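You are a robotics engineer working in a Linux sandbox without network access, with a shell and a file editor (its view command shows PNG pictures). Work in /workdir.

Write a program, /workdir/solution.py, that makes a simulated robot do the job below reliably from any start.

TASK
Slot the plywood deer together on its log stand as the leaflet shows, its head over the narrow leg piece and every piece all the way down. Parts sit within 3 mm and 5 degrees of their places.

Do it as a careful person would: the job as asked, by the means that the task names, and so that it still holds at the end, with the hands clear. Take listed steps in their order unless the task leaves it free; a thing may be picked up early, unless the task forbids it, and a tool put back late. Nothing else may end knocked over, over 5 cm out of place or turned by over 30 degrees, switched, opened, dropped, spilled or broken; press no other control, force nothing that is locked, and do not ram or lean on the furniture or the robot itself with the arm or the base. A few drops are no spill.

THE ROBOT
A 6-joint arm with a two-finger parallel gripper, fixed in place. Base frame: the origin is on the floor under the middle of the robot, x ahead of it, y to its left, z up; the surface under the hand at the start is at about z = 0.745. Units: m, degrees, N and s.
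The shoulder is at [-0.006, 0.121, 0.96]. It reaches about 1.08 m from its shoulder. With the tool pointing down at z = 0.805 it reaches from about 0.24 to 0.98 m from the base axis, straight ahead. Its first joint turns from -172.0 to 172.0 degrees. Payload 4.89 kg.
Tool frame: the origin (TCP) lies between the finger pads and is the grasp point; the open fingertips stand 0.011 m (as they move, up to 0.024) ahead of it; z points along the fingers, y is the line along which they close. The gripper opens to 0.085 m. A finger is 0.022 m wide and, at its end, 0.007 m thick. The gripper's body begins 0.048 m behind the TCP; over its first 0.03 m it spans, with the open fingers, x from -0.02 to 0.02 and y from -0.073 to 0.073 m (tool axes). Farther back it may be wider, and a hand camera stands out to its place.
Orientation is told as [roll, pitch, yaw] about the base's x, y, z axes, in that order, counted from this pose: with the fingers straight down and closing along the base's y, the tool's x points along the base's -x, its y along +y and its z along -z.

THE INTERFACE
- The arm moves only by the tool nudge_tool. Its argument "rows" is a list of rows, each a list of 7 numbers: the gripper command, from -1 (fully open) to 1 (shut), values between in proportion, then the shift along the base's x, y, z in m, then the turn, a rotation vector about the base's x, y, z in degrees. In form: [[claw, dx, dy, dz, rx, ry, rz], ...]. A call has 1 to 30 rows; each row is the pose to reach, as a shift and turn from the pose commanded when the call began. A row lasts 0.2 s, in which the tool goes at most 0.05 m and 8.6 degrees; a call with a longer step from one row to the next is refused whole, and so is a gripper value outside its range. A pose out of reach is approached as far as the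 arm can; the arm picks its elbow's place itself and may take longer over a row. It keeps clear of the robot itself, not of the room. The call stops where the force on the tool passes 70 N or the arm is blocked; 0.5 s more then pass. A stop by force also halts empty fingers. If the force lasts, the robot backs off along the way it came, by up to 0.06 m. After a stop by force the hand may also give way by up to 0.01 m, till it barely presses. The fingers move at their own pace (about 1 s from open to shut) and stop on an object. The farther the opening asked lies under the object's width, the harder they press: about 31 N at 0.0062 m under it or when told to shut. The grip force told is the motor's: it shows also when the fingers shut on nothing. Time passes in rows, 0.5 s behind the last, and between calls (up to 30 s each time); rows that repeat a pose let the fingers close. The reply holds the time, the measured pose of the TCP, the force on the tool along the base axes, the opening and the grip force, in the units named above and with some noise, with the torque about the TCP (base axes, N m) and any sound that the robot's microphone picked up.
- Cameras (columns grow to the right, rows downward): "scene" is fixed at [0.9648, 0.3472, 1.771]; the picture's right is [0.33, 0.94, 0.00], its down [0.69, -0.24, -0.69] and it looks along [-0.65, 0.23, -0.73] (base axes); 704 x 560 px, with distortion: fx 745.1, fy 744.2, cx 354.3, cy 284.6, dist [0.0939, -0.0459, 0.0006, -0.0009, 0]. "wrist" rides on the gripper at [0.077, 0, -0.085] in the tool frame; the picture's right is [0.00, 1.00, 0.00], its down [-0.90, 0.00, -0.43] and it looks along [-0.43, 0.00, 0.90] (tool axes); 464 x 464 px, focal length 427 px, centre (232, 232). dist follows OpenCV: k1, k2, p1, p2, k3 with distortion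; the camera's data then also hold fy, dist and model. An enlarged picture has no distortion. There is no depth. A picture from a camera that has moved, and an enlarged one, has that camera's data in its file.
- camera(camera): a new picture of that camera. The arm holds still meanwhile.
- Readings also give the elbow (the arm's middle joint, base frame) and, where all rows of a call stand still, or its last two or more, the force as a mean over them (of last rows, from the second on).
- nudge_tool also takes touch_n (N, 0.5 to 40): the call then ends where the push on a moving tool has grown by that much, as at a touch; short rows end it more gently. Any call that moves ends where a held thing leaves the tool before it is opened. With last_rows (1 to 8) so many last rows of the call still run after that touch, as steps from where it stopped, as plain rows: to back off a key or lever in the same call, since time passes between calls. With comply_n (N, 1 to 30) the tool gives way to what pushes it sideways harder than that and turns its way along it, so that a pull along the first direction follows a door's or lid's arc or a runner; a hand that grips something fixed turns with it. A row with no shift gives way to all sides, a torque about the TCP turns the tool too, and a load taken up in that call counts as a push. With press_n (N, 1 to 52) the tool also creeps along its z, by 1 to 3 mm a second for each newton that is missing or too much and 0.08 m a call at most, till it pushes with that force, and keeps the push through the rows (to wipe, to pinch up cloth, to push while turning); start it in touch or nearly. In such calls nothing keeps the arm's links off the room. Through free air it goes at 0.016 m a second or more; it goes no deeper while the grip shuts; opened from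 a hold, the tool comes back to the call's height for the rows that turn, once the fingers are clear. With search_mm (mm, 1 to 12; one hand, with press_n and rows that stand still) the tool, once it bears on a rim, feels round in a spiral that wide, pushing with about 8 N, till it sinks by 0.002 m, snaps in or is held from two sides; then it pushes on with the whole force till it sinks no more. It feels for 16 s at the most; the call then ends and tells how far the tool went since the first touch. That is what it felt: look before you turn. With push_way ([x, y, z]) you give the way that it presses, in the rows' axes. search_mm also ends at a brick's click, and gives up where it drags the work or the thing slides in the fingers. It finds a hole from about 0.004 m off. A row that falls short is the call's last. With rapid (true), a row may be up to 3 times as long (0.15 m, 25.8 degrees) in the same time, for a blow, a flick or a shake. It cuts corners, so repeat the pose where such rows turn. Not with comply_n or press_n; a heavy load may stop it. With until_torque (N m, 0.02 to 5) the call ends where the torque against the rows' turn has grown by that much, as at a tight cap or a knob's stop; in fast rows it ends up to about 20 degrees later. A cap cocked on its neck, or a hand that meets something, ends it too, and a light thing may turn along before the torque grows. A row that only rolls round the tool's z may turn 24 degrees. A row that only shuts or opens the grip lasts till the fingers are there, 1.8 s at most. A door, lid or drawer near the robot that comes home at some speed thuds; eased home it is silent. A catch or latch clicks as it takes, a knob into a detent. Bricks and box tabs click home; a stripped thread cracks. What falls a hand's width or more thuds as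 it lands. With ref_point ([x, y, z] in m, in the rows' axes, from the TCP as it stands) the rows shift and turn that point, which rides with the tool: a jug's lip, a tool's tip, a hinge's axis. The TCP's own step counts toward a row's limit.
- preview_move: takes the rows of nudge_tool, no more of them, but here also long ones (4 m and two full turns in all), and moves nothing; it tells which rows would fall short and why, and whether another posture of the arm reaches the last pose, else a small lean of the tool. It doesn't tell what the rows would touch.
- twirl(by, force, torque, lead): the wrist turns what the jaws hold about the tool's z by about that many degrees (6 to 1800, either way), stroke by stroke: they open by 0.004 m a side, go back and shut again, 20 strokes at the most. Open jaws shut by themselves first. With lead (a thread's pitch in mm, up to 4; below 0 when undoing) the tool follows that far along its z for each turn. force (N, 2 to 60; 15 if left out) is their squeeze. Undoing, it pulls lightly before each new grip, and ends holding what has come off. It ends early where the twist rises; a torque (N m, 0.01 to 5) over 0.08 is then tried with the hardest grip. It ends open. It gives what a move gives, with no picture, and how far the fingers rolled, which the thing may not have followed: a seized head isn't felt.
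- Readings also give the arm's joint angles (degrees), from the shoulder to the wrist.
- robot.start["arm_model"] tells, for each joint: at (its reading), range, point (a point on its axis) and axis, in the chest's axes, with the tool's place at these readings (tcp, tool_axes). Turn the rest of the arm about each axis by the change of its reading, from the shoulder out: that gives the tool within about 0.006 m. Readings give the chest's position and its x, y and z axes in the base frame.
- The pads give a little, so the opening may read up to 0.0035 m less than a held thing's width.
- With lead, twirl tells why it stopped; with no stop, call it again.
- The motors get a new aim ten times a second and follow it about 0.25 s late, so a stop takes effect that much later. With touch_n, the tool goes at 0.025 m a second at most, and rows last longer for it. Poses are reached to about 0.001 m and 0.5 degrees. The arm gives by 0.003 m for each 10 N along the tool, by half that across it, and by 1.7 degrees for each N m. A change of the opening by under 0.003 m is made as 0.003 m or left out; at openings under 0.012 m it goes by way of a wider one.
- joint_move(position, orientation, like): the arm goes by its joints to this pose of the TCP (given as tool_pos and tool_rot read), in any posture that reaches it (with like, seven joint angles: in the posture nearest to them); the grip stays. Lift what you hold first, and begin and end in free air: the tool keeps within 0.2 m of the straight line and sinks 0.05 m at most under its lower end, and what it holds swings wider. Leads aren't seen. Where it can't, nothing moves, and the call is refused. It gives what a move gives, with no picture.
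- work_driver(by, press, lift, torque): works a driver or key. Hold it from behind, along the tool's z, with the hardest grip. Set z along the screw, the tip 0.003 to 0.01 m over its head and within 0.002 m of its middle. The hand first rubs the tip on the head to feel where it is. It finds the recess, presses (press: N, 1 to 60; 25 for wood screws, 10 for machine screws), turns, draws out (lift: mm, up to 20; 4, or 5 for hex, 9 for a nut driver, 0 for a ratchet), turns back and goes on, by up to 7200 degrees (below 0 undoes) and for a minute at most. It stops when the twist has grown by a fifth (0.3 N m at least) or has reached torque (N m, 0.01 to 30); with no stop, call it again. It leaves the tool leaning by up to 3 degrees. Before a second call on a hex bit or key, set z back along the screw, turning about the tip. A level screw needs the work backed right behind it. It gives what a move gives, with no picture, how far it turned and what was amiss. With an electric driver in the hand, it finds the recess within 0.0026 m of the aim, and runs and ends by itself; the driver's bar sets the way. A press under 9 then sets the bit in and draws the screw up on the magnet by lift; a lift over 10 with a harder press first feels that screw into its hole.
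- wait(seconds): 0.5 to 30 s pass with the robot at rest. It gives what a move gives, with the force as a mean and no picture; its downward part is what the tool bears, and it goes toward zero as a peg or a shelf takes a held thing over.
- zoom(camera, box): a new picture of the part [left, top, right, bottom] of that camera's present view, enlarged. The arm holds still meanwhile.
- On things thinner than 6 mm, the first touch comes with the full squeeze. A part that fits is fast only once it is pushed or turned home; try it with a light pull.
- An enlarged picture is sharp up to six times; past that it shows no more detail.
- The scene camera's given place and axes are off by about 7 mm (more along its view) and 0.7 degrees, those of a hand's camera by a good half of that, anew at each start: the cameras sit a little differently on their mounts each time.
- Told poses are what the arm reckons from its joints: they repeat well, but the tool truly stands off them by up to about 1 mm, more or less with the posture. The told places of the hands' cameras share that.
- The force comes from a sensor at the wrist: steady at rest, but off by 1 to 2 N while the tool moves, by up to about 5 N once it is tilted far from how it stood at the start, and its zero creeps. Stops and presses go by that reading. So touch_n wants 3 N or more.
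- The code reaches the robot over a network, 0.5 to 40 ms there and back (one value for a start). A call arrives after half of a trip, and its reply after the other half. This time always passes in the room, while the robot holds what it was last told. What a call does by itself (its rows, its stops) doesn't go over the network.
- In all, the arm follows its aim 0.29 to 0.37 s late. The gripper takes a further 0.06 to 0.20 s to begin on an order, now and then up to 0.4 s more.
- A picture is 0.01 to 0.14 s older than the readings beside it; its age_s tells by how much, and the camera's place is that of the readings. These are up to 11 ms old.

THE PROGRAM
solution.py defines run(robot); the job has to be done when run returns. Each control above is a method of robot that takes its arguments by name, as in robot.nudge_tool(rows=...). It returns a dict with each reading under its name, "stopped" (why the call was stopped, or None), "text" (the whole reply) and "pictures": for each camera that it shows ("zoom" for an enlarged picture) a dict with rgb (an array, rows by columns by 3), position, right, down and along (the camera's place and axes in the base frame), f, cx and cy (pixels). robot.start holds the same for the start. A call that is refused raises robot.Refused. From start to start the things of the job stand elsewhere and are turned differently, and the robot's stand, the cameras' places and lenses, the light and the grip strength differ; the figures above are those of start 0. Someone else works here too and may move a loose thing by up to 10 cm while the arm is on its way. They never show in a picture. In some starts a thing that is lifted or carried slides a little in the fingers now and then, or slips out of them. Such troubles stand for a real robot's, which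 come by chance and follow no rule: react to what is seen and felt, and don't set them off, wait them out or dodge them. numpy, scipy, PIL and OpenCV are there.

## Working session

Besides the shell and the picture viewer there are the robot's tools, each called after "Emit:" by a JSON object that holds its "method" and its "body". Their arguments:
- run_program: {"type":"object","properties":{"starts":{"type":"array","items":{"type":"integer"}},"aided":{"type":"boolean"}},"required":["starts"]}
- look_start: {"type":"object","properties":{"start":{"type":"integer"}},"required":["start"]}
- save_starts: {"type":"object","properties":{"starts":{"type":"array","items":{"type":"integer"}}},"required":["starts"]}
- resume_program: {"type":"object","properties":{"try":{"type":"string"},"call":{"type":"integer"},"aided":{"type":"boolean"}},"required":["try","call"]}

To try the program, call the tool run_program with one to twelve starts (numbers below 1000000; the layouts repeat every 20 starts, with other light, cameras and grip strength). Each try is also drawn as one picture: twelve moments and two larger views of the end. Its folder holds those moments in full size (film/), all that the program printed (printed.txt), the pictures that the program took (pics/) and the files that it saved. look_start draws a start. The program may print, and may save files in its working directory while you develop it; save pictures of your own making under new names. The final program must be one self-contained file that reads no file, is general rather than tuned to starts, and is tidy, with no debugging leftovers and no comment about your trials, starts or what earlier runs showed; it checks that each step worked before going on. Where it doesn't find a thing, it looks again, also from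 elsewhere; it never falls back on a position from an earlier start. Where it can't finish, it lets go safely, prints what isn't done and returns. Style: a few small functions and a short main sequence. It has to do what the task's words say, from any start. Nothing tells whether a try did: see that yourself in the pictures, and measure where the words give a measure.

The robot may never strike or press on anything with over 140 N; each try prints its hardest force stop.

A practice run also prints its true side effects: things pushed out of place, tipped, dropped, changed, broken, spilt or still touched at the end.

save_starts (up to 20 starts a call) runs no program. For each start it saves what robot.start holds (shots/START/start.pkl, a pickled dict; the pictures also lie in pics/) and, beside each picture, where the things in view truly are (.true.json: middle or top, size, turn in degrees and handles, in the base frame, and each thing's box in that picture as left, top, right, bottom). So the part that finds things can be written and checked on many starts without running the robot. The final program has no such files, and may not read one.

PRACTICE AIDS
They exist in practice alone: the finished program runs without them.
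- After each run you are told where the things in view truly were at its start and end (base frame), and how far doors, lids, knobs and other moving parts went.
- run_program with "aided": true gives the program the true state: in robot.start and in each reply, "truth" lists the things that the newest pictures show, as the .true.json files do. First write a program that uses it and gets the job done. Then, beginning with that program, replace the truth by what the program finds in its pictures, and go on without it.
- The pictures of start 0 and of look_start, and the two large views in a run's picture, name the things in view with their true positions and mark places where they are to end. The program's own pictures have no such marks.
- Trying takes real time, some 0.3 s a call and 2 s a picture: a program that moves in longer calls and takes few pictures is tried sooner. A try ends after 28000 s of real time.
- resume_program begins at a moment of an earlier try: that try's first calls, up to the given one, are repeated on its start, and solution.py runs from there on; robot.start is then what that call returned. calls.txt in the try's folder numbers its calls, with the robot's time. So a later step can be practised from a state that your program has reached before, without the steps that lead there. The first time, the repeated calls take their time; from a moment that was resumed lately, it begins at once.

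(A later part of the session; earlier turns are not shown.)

View /tmp/m1.png

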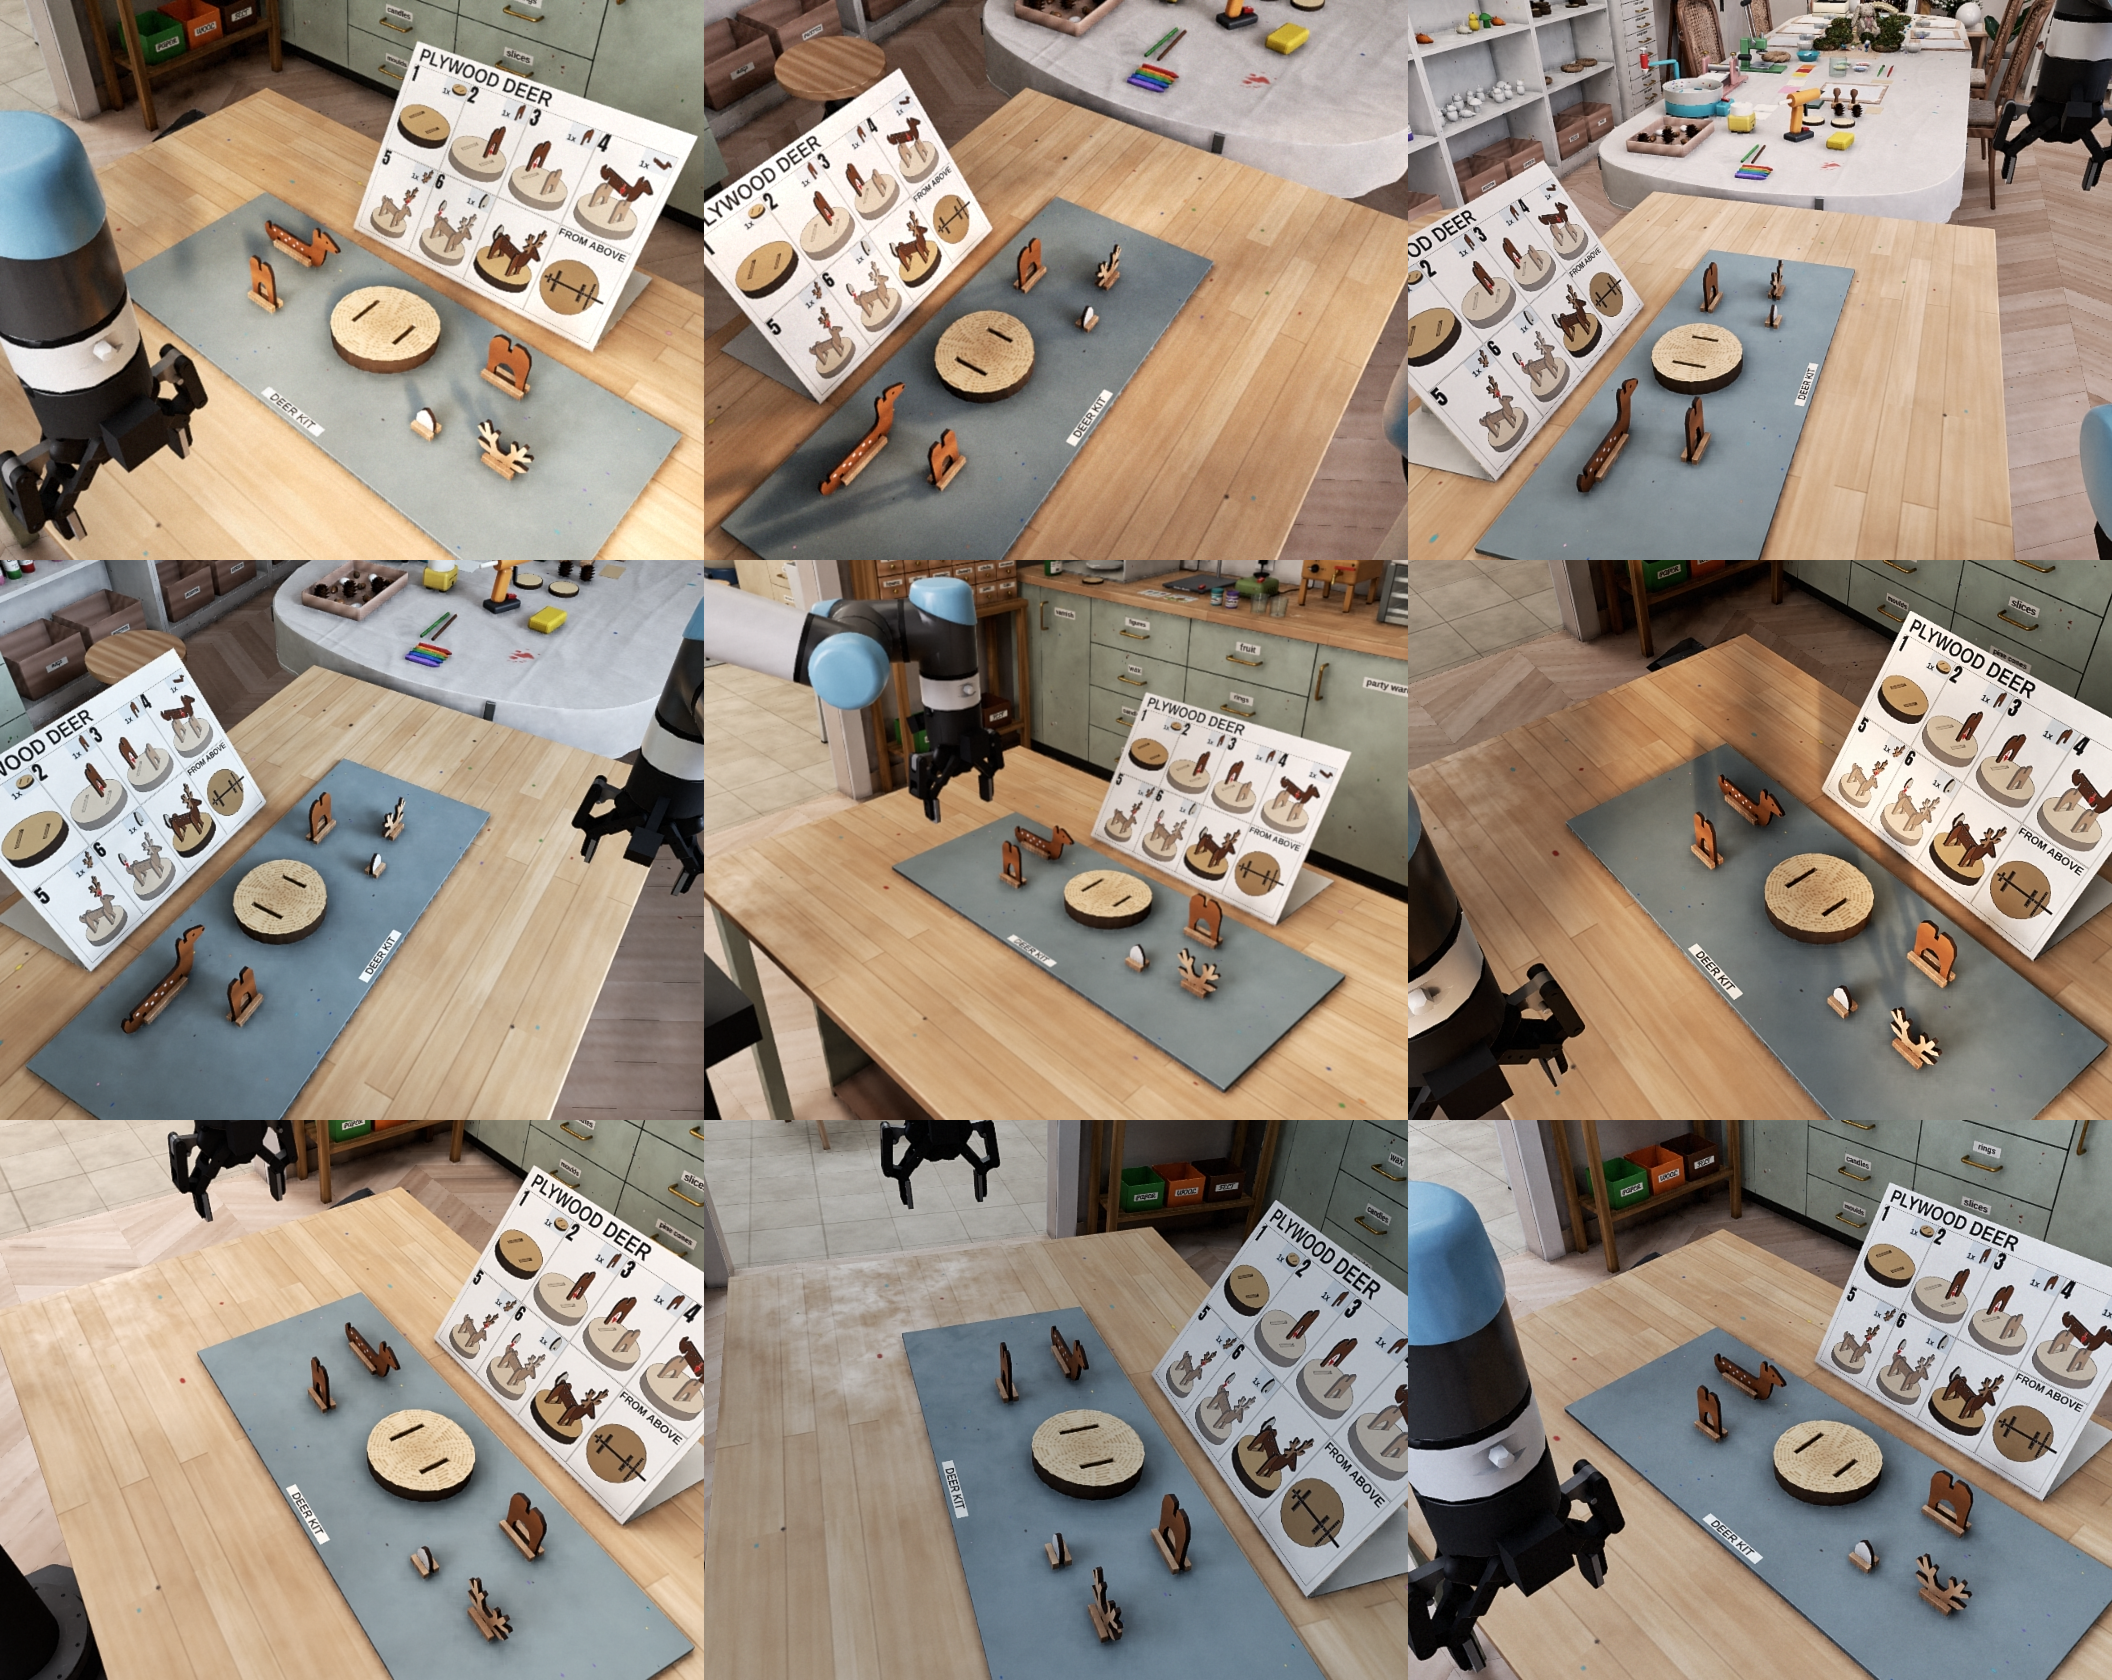

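```bash
mkdir -p /workdir/dev; cd /workdir; cat > dev/base.py <<'EOF'
import pickle
import numpy as np, cv2
from scipy.spatial.transform import Rotation as Rot
R0 = np.diag([-1.0, 1.0, -1.0])
def rot_of(rpy): return Rot.from_euler('xyz', rpy, degrees=True).as_matrix() @ R0
def yawrot(yaw, tilt=0.0):
    return Rot.from_euler('z', yaw, degrees=True).as_matrix() @ Rot.from_euler('y', -tilt, degrees=True).as_matrix() @ R0
class Arm:
    def __init__(s, robot):
        s.r = robot; s.last = robot.start; s.claw = -1.0
        s.p = np.array(robot.start['tool_pos']); s.R = rot_of(robot.start['tool_rot']); s.n = 0
    def go(s, p, R=None, claw=None, step=0.045, hold=1, **kw):
        R = s.R if R is None else R
        if claw is not None: s.claw = claw
        p = np.array(p, float)
        d = p - s.p; rv = Rot.from_matrix(R @ s.R.T).as_rotvec(degrees=True)
        n = int(max(1, np.ceil(np.linalg.norm(d) / step), np.ceil(np.linalg.norm(rv) / 8.0)))
        rows = [[s.claw, *(d * k / n), *(rv * k / n)] for k in range(1, n + 1)]
        rows += [rows[-1]] * min(hold, 30 - n)
        s.last = s.r.nudge_tool(rows=[[float(v) for v in r] for r in rows], **kw)
        s.p, s.R = p, R
        if s.last['stopped']:
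            print('stopped', s.last['stopped'])
            s.p = np.array(s.last['tool_pos']); s.R = rot_of(s.last['tool_rot'])
        return s.last
    def save(s, name, rep):
        pickle.dump({k: v for k, v in rep.items()}, open(name + '.pkl', 'wb'))
        for c, pic in rep['pictures'].items():
            cv2.imwrite(f'{name}_{c}.png', pic['rgb'][:, :, ::-1])
def proj(c, P):
    d = np.asarray(P, float) - c['position']
    z = d @ c['along']
    return np.stack([c['cx'] + c['f'] * (d @ c['right']) / z, c['cy'] + c['f'] * (d @ c['down']) / z], -1)
CAMP = np.array([0.077, 0, -0.085]); CAMA = np.array([-0.43, 0, 0.9028])
def viewpose(target, yaw, tilt, dist):
    R = yawrot(yaw, tilt)
    return np.array(target) - R @ (CAMA * dist + CAMP), R
EOF
cat dev/base.py > solution.py; cat >> solution.py <<'EOF'
def run(robot):
    a = Arm(robot)
    T = {t['name']: np.array(t['centre']) for t in robot.start['truth']}
    print(T)
    r = robot.zoom(camera='scene', box=[450, 100, 700, 410]); a.save('leaf', r); print(r['text'])
    stand = T['deer body'] + [0.2, -0.041, -0.011]
    r = a.go(*viewpose(stand + [0, 0.2, 0.08], 90, 25, 0.42)); print(r['text'], list(r['pictures']))
    a.save('leafw', robot.camera(camera='wrist'))
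    a.save('leafz', robot.zoom(camera='wrist', box=[0, 0, 464, 464]))
    for k, (name, dist) in enumerate([('deer body', .3), ('narrow leg piece', .28), ('wide leg piece', .28), ('antler piece', .28), ('deer tail', .28)]):
        r = a.go(*viewpose(T[name], 90, 30, dist)); print(r['text'])
        r = robot.camera(camera='wrist'); a.save(f'p{k}', r)
        h = 130 if k == 0 else 75
        a.save(f'p{k}z', robot.zoom(camera='wrist', box=[232 - h, 232 - h, 232 + h, 232 + h]))
    a.go(a.p + [0, 0, 0.08])
    r = a.go(*viewpose(stand, 90, -25, 0.3)); print(r['text'])
    a.save('st', robot.camera(camera='wrist'))
    a.save('stz', robot.zoom(camera='wrist', box=[112, 112, 352, 352]))
EOF
```

```text
(no output)
```

Emit:
{"method": "run_program", "body": {"starts": [0], "aided": true}}

```text
start 0: the program ran to its end; ended at 17 s after 23 calls; force stops 0; side effects: none; picture: runs/003_start0/film.png
truly, at the start (base frame, m): narrow leg piece middle [0.03, 0.665, 0.793], turned 0.0 degrees; wide leg piece middle [0.37, 0.77, 0.793], turned 0.0 degrees; deer body middle [0.0, 0.77, 0.791], turned 0.0 degrees; antler piece middle [0.435, 0.665, 0.784], turned 0.0 degrees; deer tail middle [0.34, 0.645, 0.773], turned 0.0 degrees
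truly, at the end (base frame, m): narrow leg piece middle [0.03, 0.665, 0.793], turned 0.0 degrees; wide leg piece middle [0.37, 0.77, 0.793], turned 0.0 degrees; deer body middle [0.0, 0.77, 0.791], turned 0.0 degrees; antler piece middle [0.435, 0.665, 0.784], turned 0.0 degrees; deer tail middle [0.34, 0.645, 0.773], turned 0.0 degrees; slotted log stand middle [0.2, 0.729, 0.767], turned 0.0 degrees; deer kit board middle [0.2, 0.695, 0.754], turned 0.0 degrees; deer leaflet middle [0.2, 0.985, 0.878], turned 0.0 degrees
.9257]
tool_rot: [-0.2, -30.1, 90.1]
ft_force: [0.1, 1.7, -0.6]
wrist_torque: [-0.17, 0.01, 0.04]
finger_gap: 0.0853
grip_force: 0.0
joint angles: [81.6, 18.2, 0.0, 117.0, 165.1, 85.9, -7.3]
elbow: [0.0719, 0.133, 1.3639]
joints allow a turn about the tool's z of: [180.0, -160.0]
chest position: [0.0, -0.0001, 0.96]
chest axes: [[1.0, 0.0001, 0.0], [-0.0001, 1.0, 0.0], [0.0, 0.0, 1.0]]
time: 6.8
tool_pos: [0.0297, 0.5438, 0.9164]
tool_rot: [-0.1, -30.1, 90.1]
ft_force: [0.1, 1.9, -0.4]
wrist_torque: [-0.24, 0.01, 0.03]
finger_gap: 0.0853
grip_force: 0.0
joint angles: [75.7, 8.9, 0.0, 131.7, 170.0, 83.0, -12.5]
elbow: [0.07, 0.0661, 1.3799]
joints allow a turn about the tool's z of: [180.0, -160.0]
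chest position: [0.0, -0.0001, 0.96]
chest axes: [[1.0, 0.0, 0.0], [0.0, 1.0, 0.0], [0.0, 0.0, 1.0]]
time: 9.3
tool_pos: [0.3709, 0.6482, 0.9166]
tool_rot: [-0.1, -30.0, 90.1]
ft_force: [0.0, 1.5, -0.4]
wrist_torque: [-0.18, -0.03, 0.03]
finger_gap: 0.0853
grip_force: 0.2
joint angles: [46.8, 28.2, 0.0, 100.9, 152.0, 70.0, -39.1]
elbow: [0.192, 0.1509, 1.335]
joints allow a turn about the tool's z of: [210.0, -130.0]
chest position: [0.0001, -0.0001, 0.96]
chest axes: [[1.0, -0.0001, 0.0], [0.0001, 1.0, 0.0], [0.0, 0.0, 1.0]]
time: 10.8
tool_pos: [0.4353, 0.5431, 0.9078]
tool_rot: [-0.1, -30.1, 90.1]
ft_force: [0.1, 2.1, -0.2]
wrist_torque: [-0.26, 0.0, 0.04]
finger_gap: 0.0853
grip_force: 0.2
joint angles: [34.6, 22.8, 0.0, 109.9, 151.0, 65.7, -51.5]
elbow: [0.192, 0.099, 1.352]
joints allow a turn about the tool's z of: [220.0, -120.0]
chest position: [0.0, -0.0001, 0.96]
chest axes: [[1.0, -0.0001, 0.0], [0.0001, 1.0, 0.0], [0.0, 0.0, 1.0]]
time: 12.3
tool_pos: [0.34, 0.5233, 0.8966]
tool_rot: [-0.2, -30.1, 90.1]
ft_force: [0.0, 1.8, -0.7]
wrist_torque: [-0.18, -0.02, 0.04]
finger_gap: 0.0853
grip_force: 0.1
joint angles: [39.3, 16.5, 0.0, 122.6, 159.4, 67.3, -46.6]
elbow: [0.1488, 0.082, 1.3681]
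joints allow a turn about the tool's z of: [220.0, -120.0]
chest position: [0.0, -0.0001, 0.96]
chest axes: [[1.0, 0.0, 0.0], [0.0, 1.0, 0.0], [0.0, 0.0, 1.0]]
time: 17.0
tool_pos: [0.2003, 0.76, 0.97]
tool_rot: [0.0, 24.8, 90.1]
ft_force: [0.3, -0.7, 0.0]
wrist_torque: [0.12, 0.04, -0.01]
finger_gap: 0.0853
grip_force: 0.1
joint angles: [71.9, 69.8, 0.0, 2.0, 48.0, 97.5, -16.6]
elbow: [0.1771, 0.3812, 1.1071]
joints allow a turn about the tool's z of: [190.0, -150.0]
chest position: [0.0, -0.0001, 0.96]
chest axes: [[1.0, 0.0, 0.0], [0.0, 1.0, 0.0], [0.0, 0.0, 1.0]]
```

```bash
cd /workdir; ls -R runs/003_start0 | head -80; head -50 runs/003_start0/printed.txt; cat runs/003_start0/calls.txt | cut -c1-200
```

```text
runs/003_start0:
calls.txt
film
film.png
leaf.pkl
leaf_zoom.png
leafw.pkl
leafw_wrist.png
leafz.pkl
leafz_zoom.png
p0.pkl
p0_wrist.png
p0z.pkl
p0z_zoom.png
p1.pkl
p1_wrist.png
p1z.pkl
p1z_zoom.png
p2.pkl
p2_wrist.png
p2z.pkl
p2z_zoom.png
p3.pkl
p3_wrist.png
p3z.pkl
p3z_zoom.png
p4.pkl
p4_wrist.png
p4z.pkl
p4z_zoom.png
pics
printed.txt
solution.py
st.pkl
st_wrist.png
stz.pkl
stz_zoom.png

runs/003_start0/film:
00_0s.png
01_0s.png
02_5s.png
03_5s.png
04_5s.png
05_11s.png
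06_11s.png
07_17s.png
08_17s.png
09_17s.png
10_17s.png
11_17s.png

runs/003_start0/pics:
000_scene.json
000_scene.png
000_wrist.json
000_wrist.png
001_zoom.json
001_zoom.png
003_wrist.json
003_wrist.png
004_zoom.json
004_zoom.png
007_wrist.json
007_wrist.png
008_zoom.json
008_zoom.png
010_wrist.json
010_wrist.png
011_zoom.json
011_zoom.png
013_wrist.json
013_wrist.png
014_zoom.json
014_zoom.png
017_wrist.json
017_wrist.png
018_zoom.json
018_zoom.png
020_wrist.json
{'narrow leg piece': array([0.03 , 0.665, 0.793]), 'wide leg piece': array([0.37 , 0.77 , 0.793]), 'deer body': array([0.   , 0.77 , 0.791]), 'antler piece': array([0.435, 0.665, 0.784]), 'deer tail': array([0.34 , 0.645, 0.773])}
1.82 times; it has an f, cx and cy of its own
time: 3.3
tool_pos: [0.1994, 0.7107, 1.0824]
tool_rot: [-0.1, -25.0, 90.3]
ft_force: [0.2, 1.3, -0.6]
wrist_torque: [-0.13, -0.01, 0.03]
finger_gap: 0.0853
grip_force: 0.1
joint angles: [64.7, 19.0, 0.0, 85.6, 127.4, 79.6, -23.4]
elbow: [0.113, 0.1282, 1.362]
joints allow a turn about the tool's z of: [190.0, -150.0]
chest position: [0.0, -0.0001, 0.96]
chest axes: [[1.0, 0.0, 0.0], [0.0, 1.0, 0.0], [0.0, 0.0, 1.0]] []
time: 5.4
tool_pos: [-0.0, 0.6313, 0.9257]
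tool_rot: [-0.2, -30.1, 90.1]
ft_force: [0.1, 1.7, -0.6]
wrist_torque: [-0.17, 0.01, 0.04]
finger_gap: 0.0853
grip_force: 0.0
joint angles: [81.6, 18.2, 0.0, 117.0, 165.1, 85.9, -7.3]
elbow: [0.0719, 0.133, 1.3639]
joints allow a turn about the tool's z of: [180.0, -160.0]
chest position: [0.0, -0.0001, 0.96]
chest axes: [[1.0, 0.0001, 0.0], [-0.0001, 1.0, 0.0], [0.0, 0.0, 1.0]]
time: 6.8
tool_pos: [0.0297, 0.5438, 0.9164]
tool_rot: [-0.1, -30.1, 90.1]
ft_force: [0.1, 1.9, -0.4]
wrist_torque: [-0.24, 0.01, 0.03]
finger_gap: 0.0853
grip_force: 0.0
joint angles: [75.7, 8.9, 0.0, 131.7, 170.0, 83.0, -12.5]
elbow: [0.07, 0.0661, 1.3799]
joints allow a turn about the tool's z of: [180.0, -160.0]
chest position: [0.0, -0.0001, 0.96]
chest axes: [[1.0, 0.0, 0.0], [0.0, 1.0, 0.0], [0.0, 0.0, 1.0]]
time: 9.3
tool_pos: [0.3709, 0.6482, 0.9166]
tool_rot: [-0.1, -30.0, 90.1]
ft_force: [0.0, 1.5, -0.4]
wrist_torque: [-0.18, -0.03, 0.03]
finger_gap: 0.0853
grip_force: 0.2
joint angles: [46.8, 28.2, 0.0, 100.9, 152.0, 70.0, -39.1]
elbow: [0.192, 0.1509, 1.335]
joints allow a turn about the tool's z of: [210.0, -130.0]
chest position: [0.0001, -0.0001, 0.96]
chest axes: [[1.0, -0.0001, 0.0], [0.0001, 1.0, 0.0], [0.0, 0.0, 1.0]]
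1 0.0 s zoom
2 3.3 s nudge_tool
3 3.3 s camera
4 3.3 s zoom
5 5.4 s nudge_tool
6 5.4 s camera
7 5.4 s zoom
8 6.8 s nudge_tool
9 6.8 s camera
10 6.9 s zoom
11 9.3 s nudge_tool
12 9.3 s camera
13 9.3 s zoom
14 10.8 s nudge_tool
15 10.8 s camera
16 10.8 s zoom
17 12.3 s nudge_tool
18 12.3 s camera
19 12.3 s zoom
20 13.6 s nudge_tool
21 17.0 s nudge_tool
22 17.0 s camera
23 17.0 s zoom
```

```bash
cd /workdir/runs/003_start0; python3 -c "
from PIL import Image
import glob
for f in sorted(glob.glob('*_zoom.png')): print(f, Image.open(f).size)
fs=['leafz','p0z','p1z','p2z','p3z','p4z']
ims=[Image.open(f+'_zoom.png') for f in fs]
w,h=ims[0].size
W=Image.new('RGB',(w*3,h*2))
for i,m in enumerate(ims): W.paste(m,((i%3)*w,(i//3)*h))
W.save('/tmp/m.png')
"
```

```text
leaf_zoom.png (704, 563)
leafz_zoom.png (464, 464)
p0z_zoom.png (464, 464)
p1z_zoom.png (464, 464)
p2z_zoom.png (464, 464)
p3z_zoom.png (464, 464)
p4z_zoom.png (464, 464)
stz_zoom.png (464, 464)
```

View /tmp/m.png

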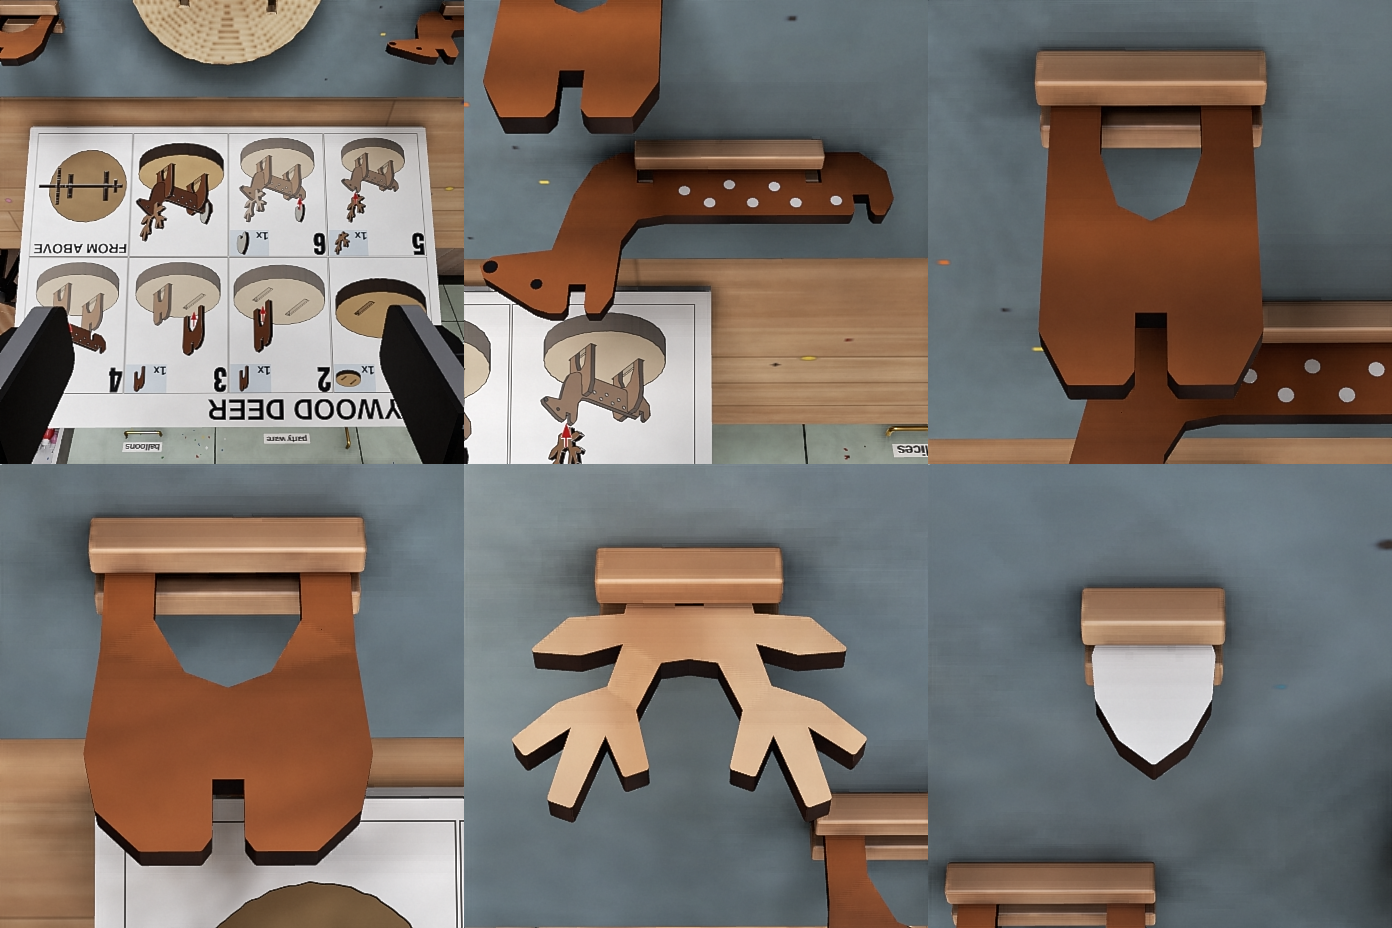

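View /workdir/runs/003_start0/stz_zoom.png

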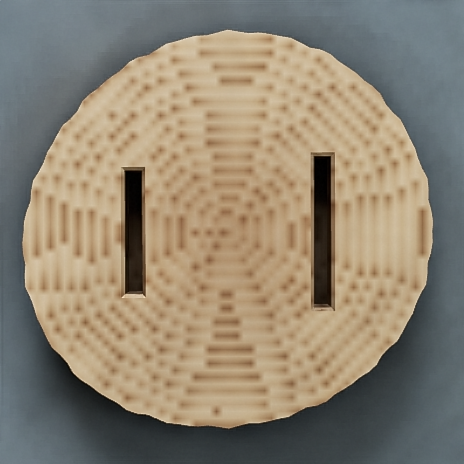

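```bash
cd /workdir; cat dev/base.py > solution.py; cat >> solution.py <<'EOF'
def projd(c, P):
    d = np.asarray(P, float) - c['position']
    x, y = d @ c['right'] / (d @ c['along']), d @ c['down'] / (d @ c['along'])
    k = c['dist']; r2 = x*x+y*y; s = 1 + k[0]*r2 + k[1]*r2*r2
    return np.array([c['cx'] + c['f']*x*s, c['cy'] + c['fy']*y*s])
def run(robot):
    a = Arm(robot)
    sc = robot.start['pictures']['scene']
    T = {t['name']: np.array(t['centre']) for t in robot.start['truth']}
    S = {t['name']: np.array(t['size']) for t in robot.start['truth']}
    stand = T['deer body'] + [0.2, -0.041, -0.011]
    r = a.go(*viewpose(stand + [0, 0.24, 0.09], 90, 25, 0.42))
    for i in range(4):
        for j in range(2):
            a.save(f'leaf{j}{i}', robot.zoom(camera='wrist', box=[10+110*i, 60+130*j, 10+110*i+130, 60+130*j+130]))
    a.go([stand[0], stand[1]-0.1, 1.0], yawrot(0))
    al = sc['along']; yawc = np.degrees(np.arctan2(al[1], al[0])) - 90
    for k, (name, dz, dx) in enumerate([('deer body', 0.022, -0.02), ('narrow leg piece', .06, 0), ('wide leg piece', .06, 0), ('antler piece', .025, 0), ('deer tail', .033, 0)]):
        g = np.array([T[name][0] + dx, T[name][1], 0.754 + dz + (0.004 if k == 0 else 0)])
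        a.go([g[0], g[1], 0.93], yawrot(0), claw=0.3)
        a.save(f'pre{k}', robot.camera(camera='wrist'))
        r = a.go(g + [0,0,0.0], touch_n=8); print(name, r['tool_pos'], r['ft_force'], r['stopped'], r['finger_gap'])
        a.save(f'at{k}', robot.camera(camera='wrist'))
        r = a.go(a.p, claw=1.0, hold=4); print(r['tool_pos'], r['ft_force'], r['finger_gap'], r['grip_force'])
        g = a.p.copy()
        r = a.go(g + [0, 0, 0.03], step=0.01); print(r['tool_pos'], r['ft_force'], r['finger_gap'], r['grip_force'])
        a.go([g[0], g[1], 0.95])
        a.save(f'held{k}', robot.camera(camera='wrist'))
        q = np.array([0.3, 0.55, 1.0])
        d = q - sc['position']; d /= np.linalg.norm(d)
        # hold the piece's face square to the scene camera
        y = d; x = np.cross(y, [0, 0, -1.0]); x /= np.linalg.norm(x); z = np.cross(x, y)
        Rv = np.stack([x, y, z], 1)
        Rv = Rot.from_rotvec(Rot.from_matrix(Rv @ yawrot(yawc).T).as_rotvec() * 0.7).as_matrix() @ yawrot(yawc)
        r = a.go(q, Rv); print(r['tool_pos'], r['tool_rot'])
        c = projd(sc, q + Rv[:, 2] * 0.015); h = 75 if k == 0 else 47
        a.save(f'show{k}', robot.zoom(camera='scene', box=[int(c[0]-h*1.257), int(c[1]-h), int(c[0]+h*1.257), int(c[1]+h)]))
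        a.go([g[0], g[1], 0.95], yawrot(0))
        a.go(g + [0, 0, 0.03])
        r = a.go(g, touch_n=8); print(r['tool_pos'], r['ft_force'], r['stopped'])
        a.go(a.p, claw=0.3, hold=3)
        a.go([g[0], g[1], 0.93])
EOF
```

```text
(no output)
```

Emit:
{"method": "run_program", "body": {"starts": [0], "aided": true}}

```text
start 0: the program crashed; ended at 3 s after 8 calls; force stops 0; side effects: none; picture: runs/004_start0/film.png
truly, at the start (base frame, m): narrow leg piece middle [0.03, 0.665, 0.793], turned 0.0 degrees; wide leg piece middle [0.37, 0.77, 0.793], turned 0.0 degrees; deer body middle [0.0, 0.77, 0.791], turned 0.0 degrees; antler piece middle [0.435, 0.665, 0.784], turned 0.0 degrees; deer tail middle [0.34, 0.645, 0.773], turned 0.0 degrees
truly, at the end (base frame, m): narrow leg piece middle [0.03, 0.665, 0.793], turned 0.0 degrees; wide leg piece middle [0.37, 0.77, 0.793], turned 0.0 degrees; deer body middle [0.0, 0.77, 0.791], turned 0.0 degrees; antler piece middle [0.435, 0.665, 0.784], turned 0.0 degrees; deer tail middle [0.34, 0.645, 0.773], turned 0.0 degrees; slotted log stand middle [0.2, 0.729, 0.767], turned 0.0 degrees; deer kit board middle [0.2, 0.695, 0.754], turned 0.0 degrees; deer leaflet middle [0.2, 0.985, 0.878], turned 0.0 degrees
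Traceback (most recent call last):
  File "solution.py", line 52, in run
    a.save(f'leaf{j}{i}', robot.zoom(camera='wrist', box=[10+110*i, 60+130*j, 10+110*i+130, 60+130*j+130]))
                          ~~~~~~~~~~^^^^^^^^^^^^^^^^^^^^^^^^^^^^^^^^^^^^^^^^^^^^^^^^^^^^^^^^^^^^^^^^^^^^^^
Refused: 470 is not a number from 0 to 464
```

```bash
cd /workdir; sed -i 's/box=\[10+110\*i, 60+130\*j, 10+110\*i+130, 60+130\*j+130\]/box=[10+106*i, 80+130*j, 10+106*i+130, 80+130*j+130]/' solution.py
```

```text
(no output)
```

Emit:
{"method": "run_program", "body": {"starts": [0], "aided": true}}

```text
start 0: the program ran to its end; ended at 136 s after 85 calls; force stops 0; side effects: none; picture: runs/005_start0/film.png
truly, at the start (base frame, m): narrow leg piece middle [0.03, 0.665, 0.793], turned 0.0 degrees; wide leg piece middle [0.37, 0.77, 0.793], turned 0.0 degrees; deer body middle [0.0, 0.77, 0.791], turned 0.0 degrees; antler piece middle [0.435, 0.665, 0.784], turned 0.0 degrees; deer tail middle [0.34, 0.645, 0.773], turned 0.0 degrees
truly, at the end (base frame, m): narrow leg piece middle [0.175, 0.539, 0.757], turned 54.0 degrees; wide leg piece middle [0.447, 0.758, 0.793], turned 10.0 degrees; antler piece middle [0.525, 0.668, 0.784], turned 12.0 degrees; deer tail middle [0.437, 0.629, 0.773], turned 11.0 degrees; slotted log stand middle [0.288, 0.687, 0.767], turned 12.0 degrees; deer kit board middle [0.277, 0.647, 0.754], turned 12.0 degrees; deer leaflet middle [0.2, 0.985, 0.878], turned 0.0 degrees
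deer body [-0.02, 0.77, 0.7797] [0.3, -0.3, 0.4] None 0.0297
[-0.02, 0.7699, 0.7797] [0.5, -0.9, 1.0] 0.0227 31.0
[-0.0191, 0.7697, 0.8093] [2.6, -0.5, -11.3] 0.0227 30.8
[0.3, 0.5499, 1.0007] [-33.5, -0.2, 72.2]
stopped stopped in row 1: the force on the tool changed by as much as was asked; the commanded pose now lies on the row's line, as far along as the tool got
[-0.0205, 0.7703, 0.8088] [0.5, 0.0, 0.1] stopped in row 1: the force on the tool changed by as much as was asked; the commanded pose now lies on the row's line, as far along as the tool got
narrow leg piece [0.0305, 0.6649, 0.8145] [0.2, 0.1, 0.4] None 0.03
[0.0305, 0.6649, 0.8146] [0.4, 0.3, 0.4] 0.0 24.5
[0.0304, 0.6645, 0.8444] [0.0, 0.1, -0.1] 0.0 25.0
[0.3014, 0.5491, 1.0008] [-33.5, -0.4, 72.3]
[0.0307, 0.6645, 0.8143] [0.1, 0.2, 0.3] None
wide leg piece [0.3699, 0.7698, 0.8142] [0.2, 0.4, 0.2] None 0.03
[0.3709, 0.7694, 0.8143] [0.1, 0.3, 0.2] 0.0 24.8
[0.3708, 0.7696, 0.8441] [0.4, 0.4, 0.1] 0.0 24.8
[0.3001, 0.5491, 1.0007] [-33.6, -0.5, 72.4]
[0.3703, 0.7695, 0.814] [0.5, 0.3, 0.5] None
antler piece [0.4356, 0.665, 0.7817] [-0.4, -0.2, 5.1] None 0.03
[0.4356, 0.6649, 0.7796] [0.6, 0.2, 0.4] 0.0 23.8
[0.4353, 0.6647, 0.8094] [0.0, 0.3, -0.2] 0.0 23.5
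[0.3001, 0.5489, 1.0005] [-33.8, -0.3, 72.3]
[0.4359, 0.6643, 0.7791] [0.4, 0.6, 0.0] None
stopped stopped in row 4: the force on the tool changed by as much as was asked; the commanded pose now lies on the row's line, as far along as the tool got
deer tail [0.3407, 0.6447, 0.8034] [1.2, -0.1, 1.7] stopped in row 4: the force on the tool changed by as much as was asked; the commanded pose now lies on the row's line, as far along as the tool got 0.03
[0.3405, 0.6445, 0.8038] [0.6, -0.5, 3.0] 0.0 20.9
stopped stopped in row 3: the held thing left the tool; the commanded pose is now the measured one
[0.3402, 0.6442, 0.8195] [0.7, 0.2, 0.0] 0.0 24.5
[0.3005, 0.5501, 1.0004] [-33.4, -0.1, 72.3]
[0.341, 0.6449, 0.8038] [0.3, -0.3, 2.2] None
```

View /workdir/runs/005_start0/film.png

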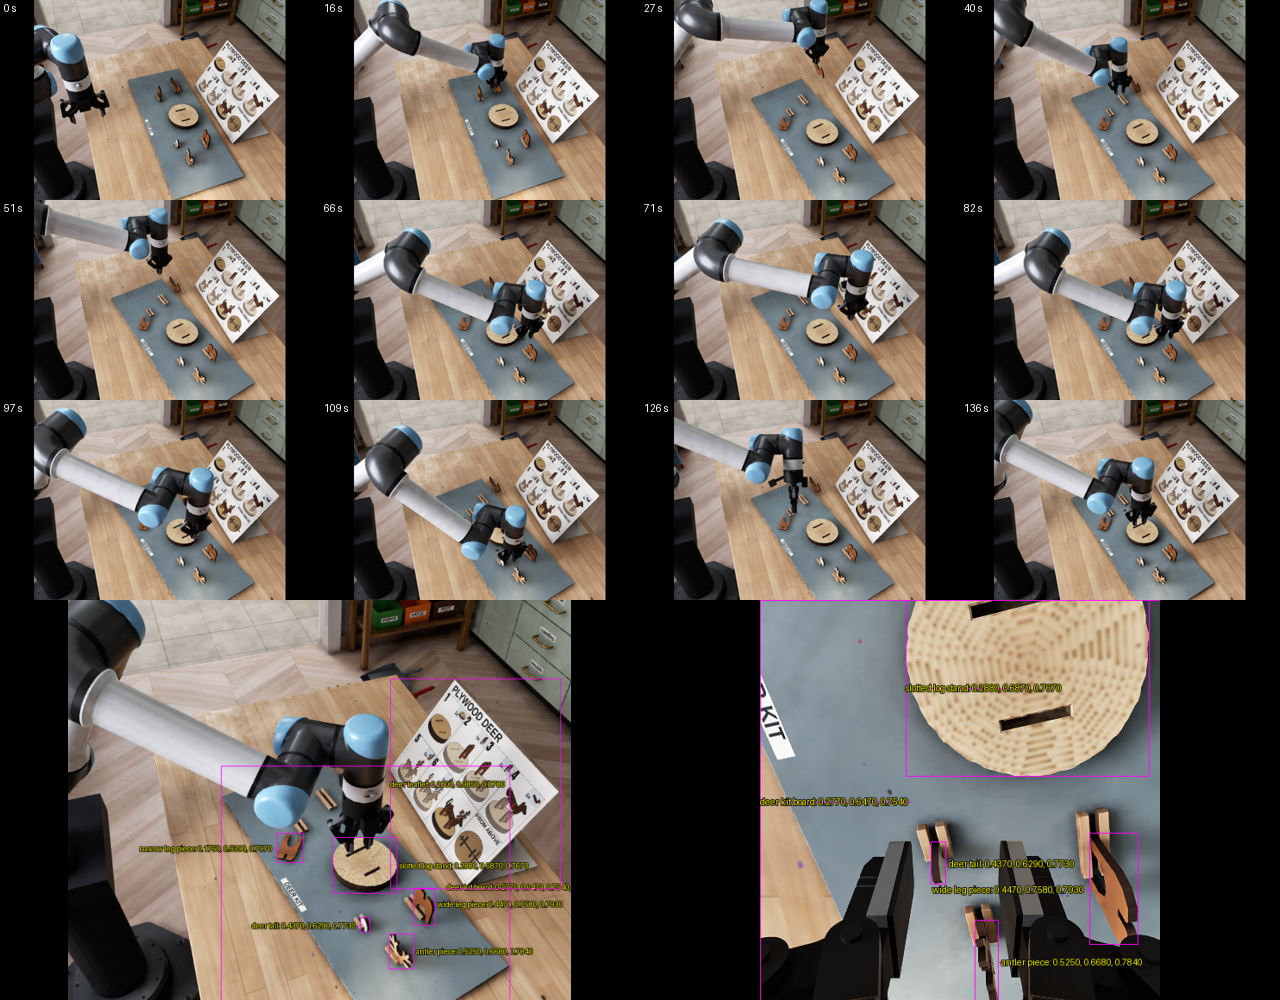

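```bash
cd /workdir/runs/005_start0; python3 -c "
from PIL import Image
W=Image.new('RGB',(464*4,464*2))
for i in range(4):
  for j in range(2):
    W.paste(Image.open(f'leaf{j}{i}_zoom.png'),(i*464,j*464))
W.rotate(180).resize((1500,750),Image.LANCZOS).save('/tmp/m.png')
"; cat calls.txt | head -30
```

```text
1 3.3 s nudge_tool
2 3.3 s zoom
3 3.3 s zoom
4 3.3 s zoom
5 3.3 s zoom
6 3.4 s zoom
7 3.4 s zoom
8 3.4 s zoom
9 3.4 s zoom
10 6.7 s nudge_tool
11 8.9 s nudge_tool
12 8.9 s camera
13 15.8 s nudge_tool
14 15.8 s camera
15 17.8 s nudge_tool
16 19.4 s nudge_tool
17 21.1 s nudge_tool
18 21.1 s camera
19 23.9 s nudge_tool
20 23.9 s zoom
21 26.8 s nudge_tool
22 28.5 s nudge_tool
23 29.6 s nudge_tool
24 31.4 s nudge_tool
25 32.8 s nudge_tool
26 34.3 s nudge_tool
27 34.3 s camera
28 39.8 s nudge_tool
29 39.8 s camera
30 42.0 s nudge_tool
```

View /tmp/m.png

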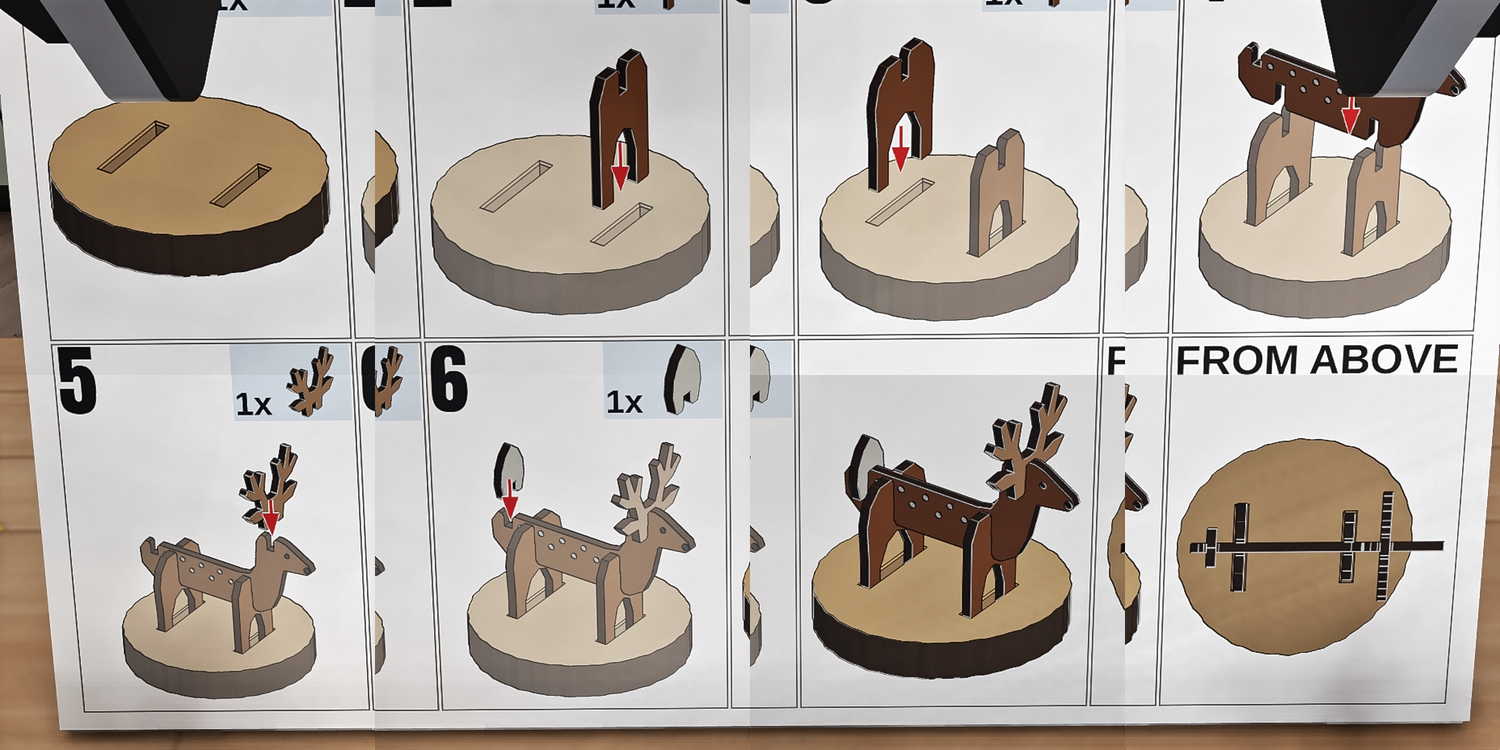

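```bash
cd /workdir; cat > dev/rect.py <<'EOF'
import pickle, numpy as np, cv2, sys
sys.path.insert(0,'/workdir/dev')
from base import *
def load(f):
    r=pickle.load(open(f,'rb')); return r, list(r['pictures'].values())[0]
def rectify(c, o, eu, ev, ur, vr, s=6, grid=10):
    us=np.arange(ur[0],ur[1],1/s); vs=np.arange(vr[1],vr[0],-1/s)
    U,V=np.meshgrid(us,vs)
    P=np.array(o)+U[...,None]*np.array(eu)/1000+V[...,None]*np.array(ev)/1000
    q=proj(c,P).astype(np.float32)-0.5
    im=cv2.remap(c['rgb'],q[...,0],q[...,1],cv2.INTER_CUBIC)[:,:,::-1].copy()
    if grid:
        ov=im.copy()
        for u in range(int(np.ceil(ur[0]/grid))*grid,ur[1],grid):
            x=int(round((u-ur[0])*s)); cv2.line(ov,(x,0),(x,im.shape[0]),(0,255,0),1); cv2.putText(im,str(u),(x+2,12),0,0.4,(0,255,255))
        for v in range(int(np.ceil(vr[0]/grid))*grid,vr[1],grid):
            y=int(round((vr[1]-v)*s)); cv2.line(ov,(0,y),(im.shape[1],y),(0,255,0),1); cv2.putText(im,str(v),(2,y-2),0,0.4,(0,255,255))
        im=cv2.addWeighted(im,0.7,ov,0.3,0)
    return im
EOF
python3 -c "
import sys; sys.path.insert(0,'dev')
from rect import *
C=[(0,.77),(.03,.665),(.37,.77),(.435,.665),(.34,.645)]
ims=[]
for k in range(5):
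    r,c=load(f'runs/003_start0/p{k}z.pkl')
    w=[90,35,38,45,22][k]
    ims.append(rectify(c,[C[k][0],C[k][1]-.003,.754],[1,0,0],[0,0,1],(-w,w),(-10,90),5))
a=np.hstack([ims[0],ims[1]]); b=np.hstack(ims[2:]); b=np.pad(b,((0,0),(0,a.shape[1]-b.shape[1]),(0,0)))
cv2.imwrite('/tmp/m.png',np.vstack([a,b]))
"
```

```text
(no output)
```

View /tmp/m.png

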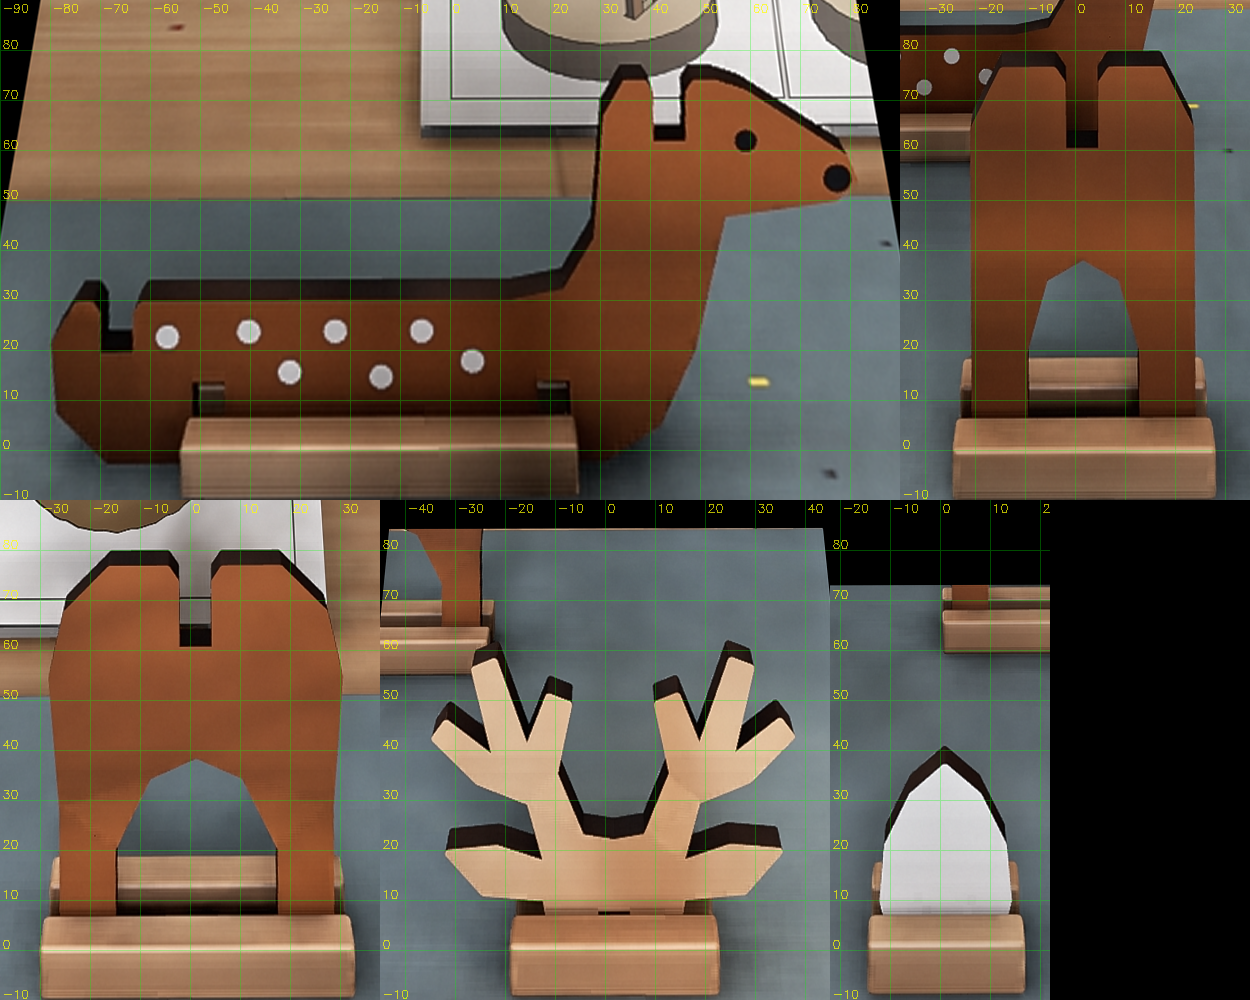

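```bash
cd /workdir; python3 - <<'EOF'
s=open('solution.py').read()
i=s.index("    r = a.go(*viewpose(stand + [0, 0.24"); j=s.index("    a.go([stand[0], stand[1]-0.1")
s=s[:i]+s[j:]
s=s.replace("[('deer body', 0.022, -0.02), ('narrow leg piece', .06, 0), ('wide leg piece', .06, 0), ('antler piece', .025, 0), ('deer tail', .033, 0)]","[('deer body', 0.040, -0.014), ('narrow leg piece', .072, 0), ('wide leg piece', .072, 0), ('antler piece', .048, 0), ('deer tail', .047, 0)]")
s=s.replace(" + (0.004 if k == 0 else 0)","")
s=s.replace("q + Rv[:, 2] * 0.015); h = 75 if k == 0 else 47","q + Rv[:, 2] * 0.025); h = 65 if k == 0 else 47")
s=s.replace("a.go(g + [0, 0, 0.03])\n","a.go(g + [0, 0, 0.03], hold=3)\n")
open('solution.py','w').write(s)
EOF
```

```text
(no output)
```

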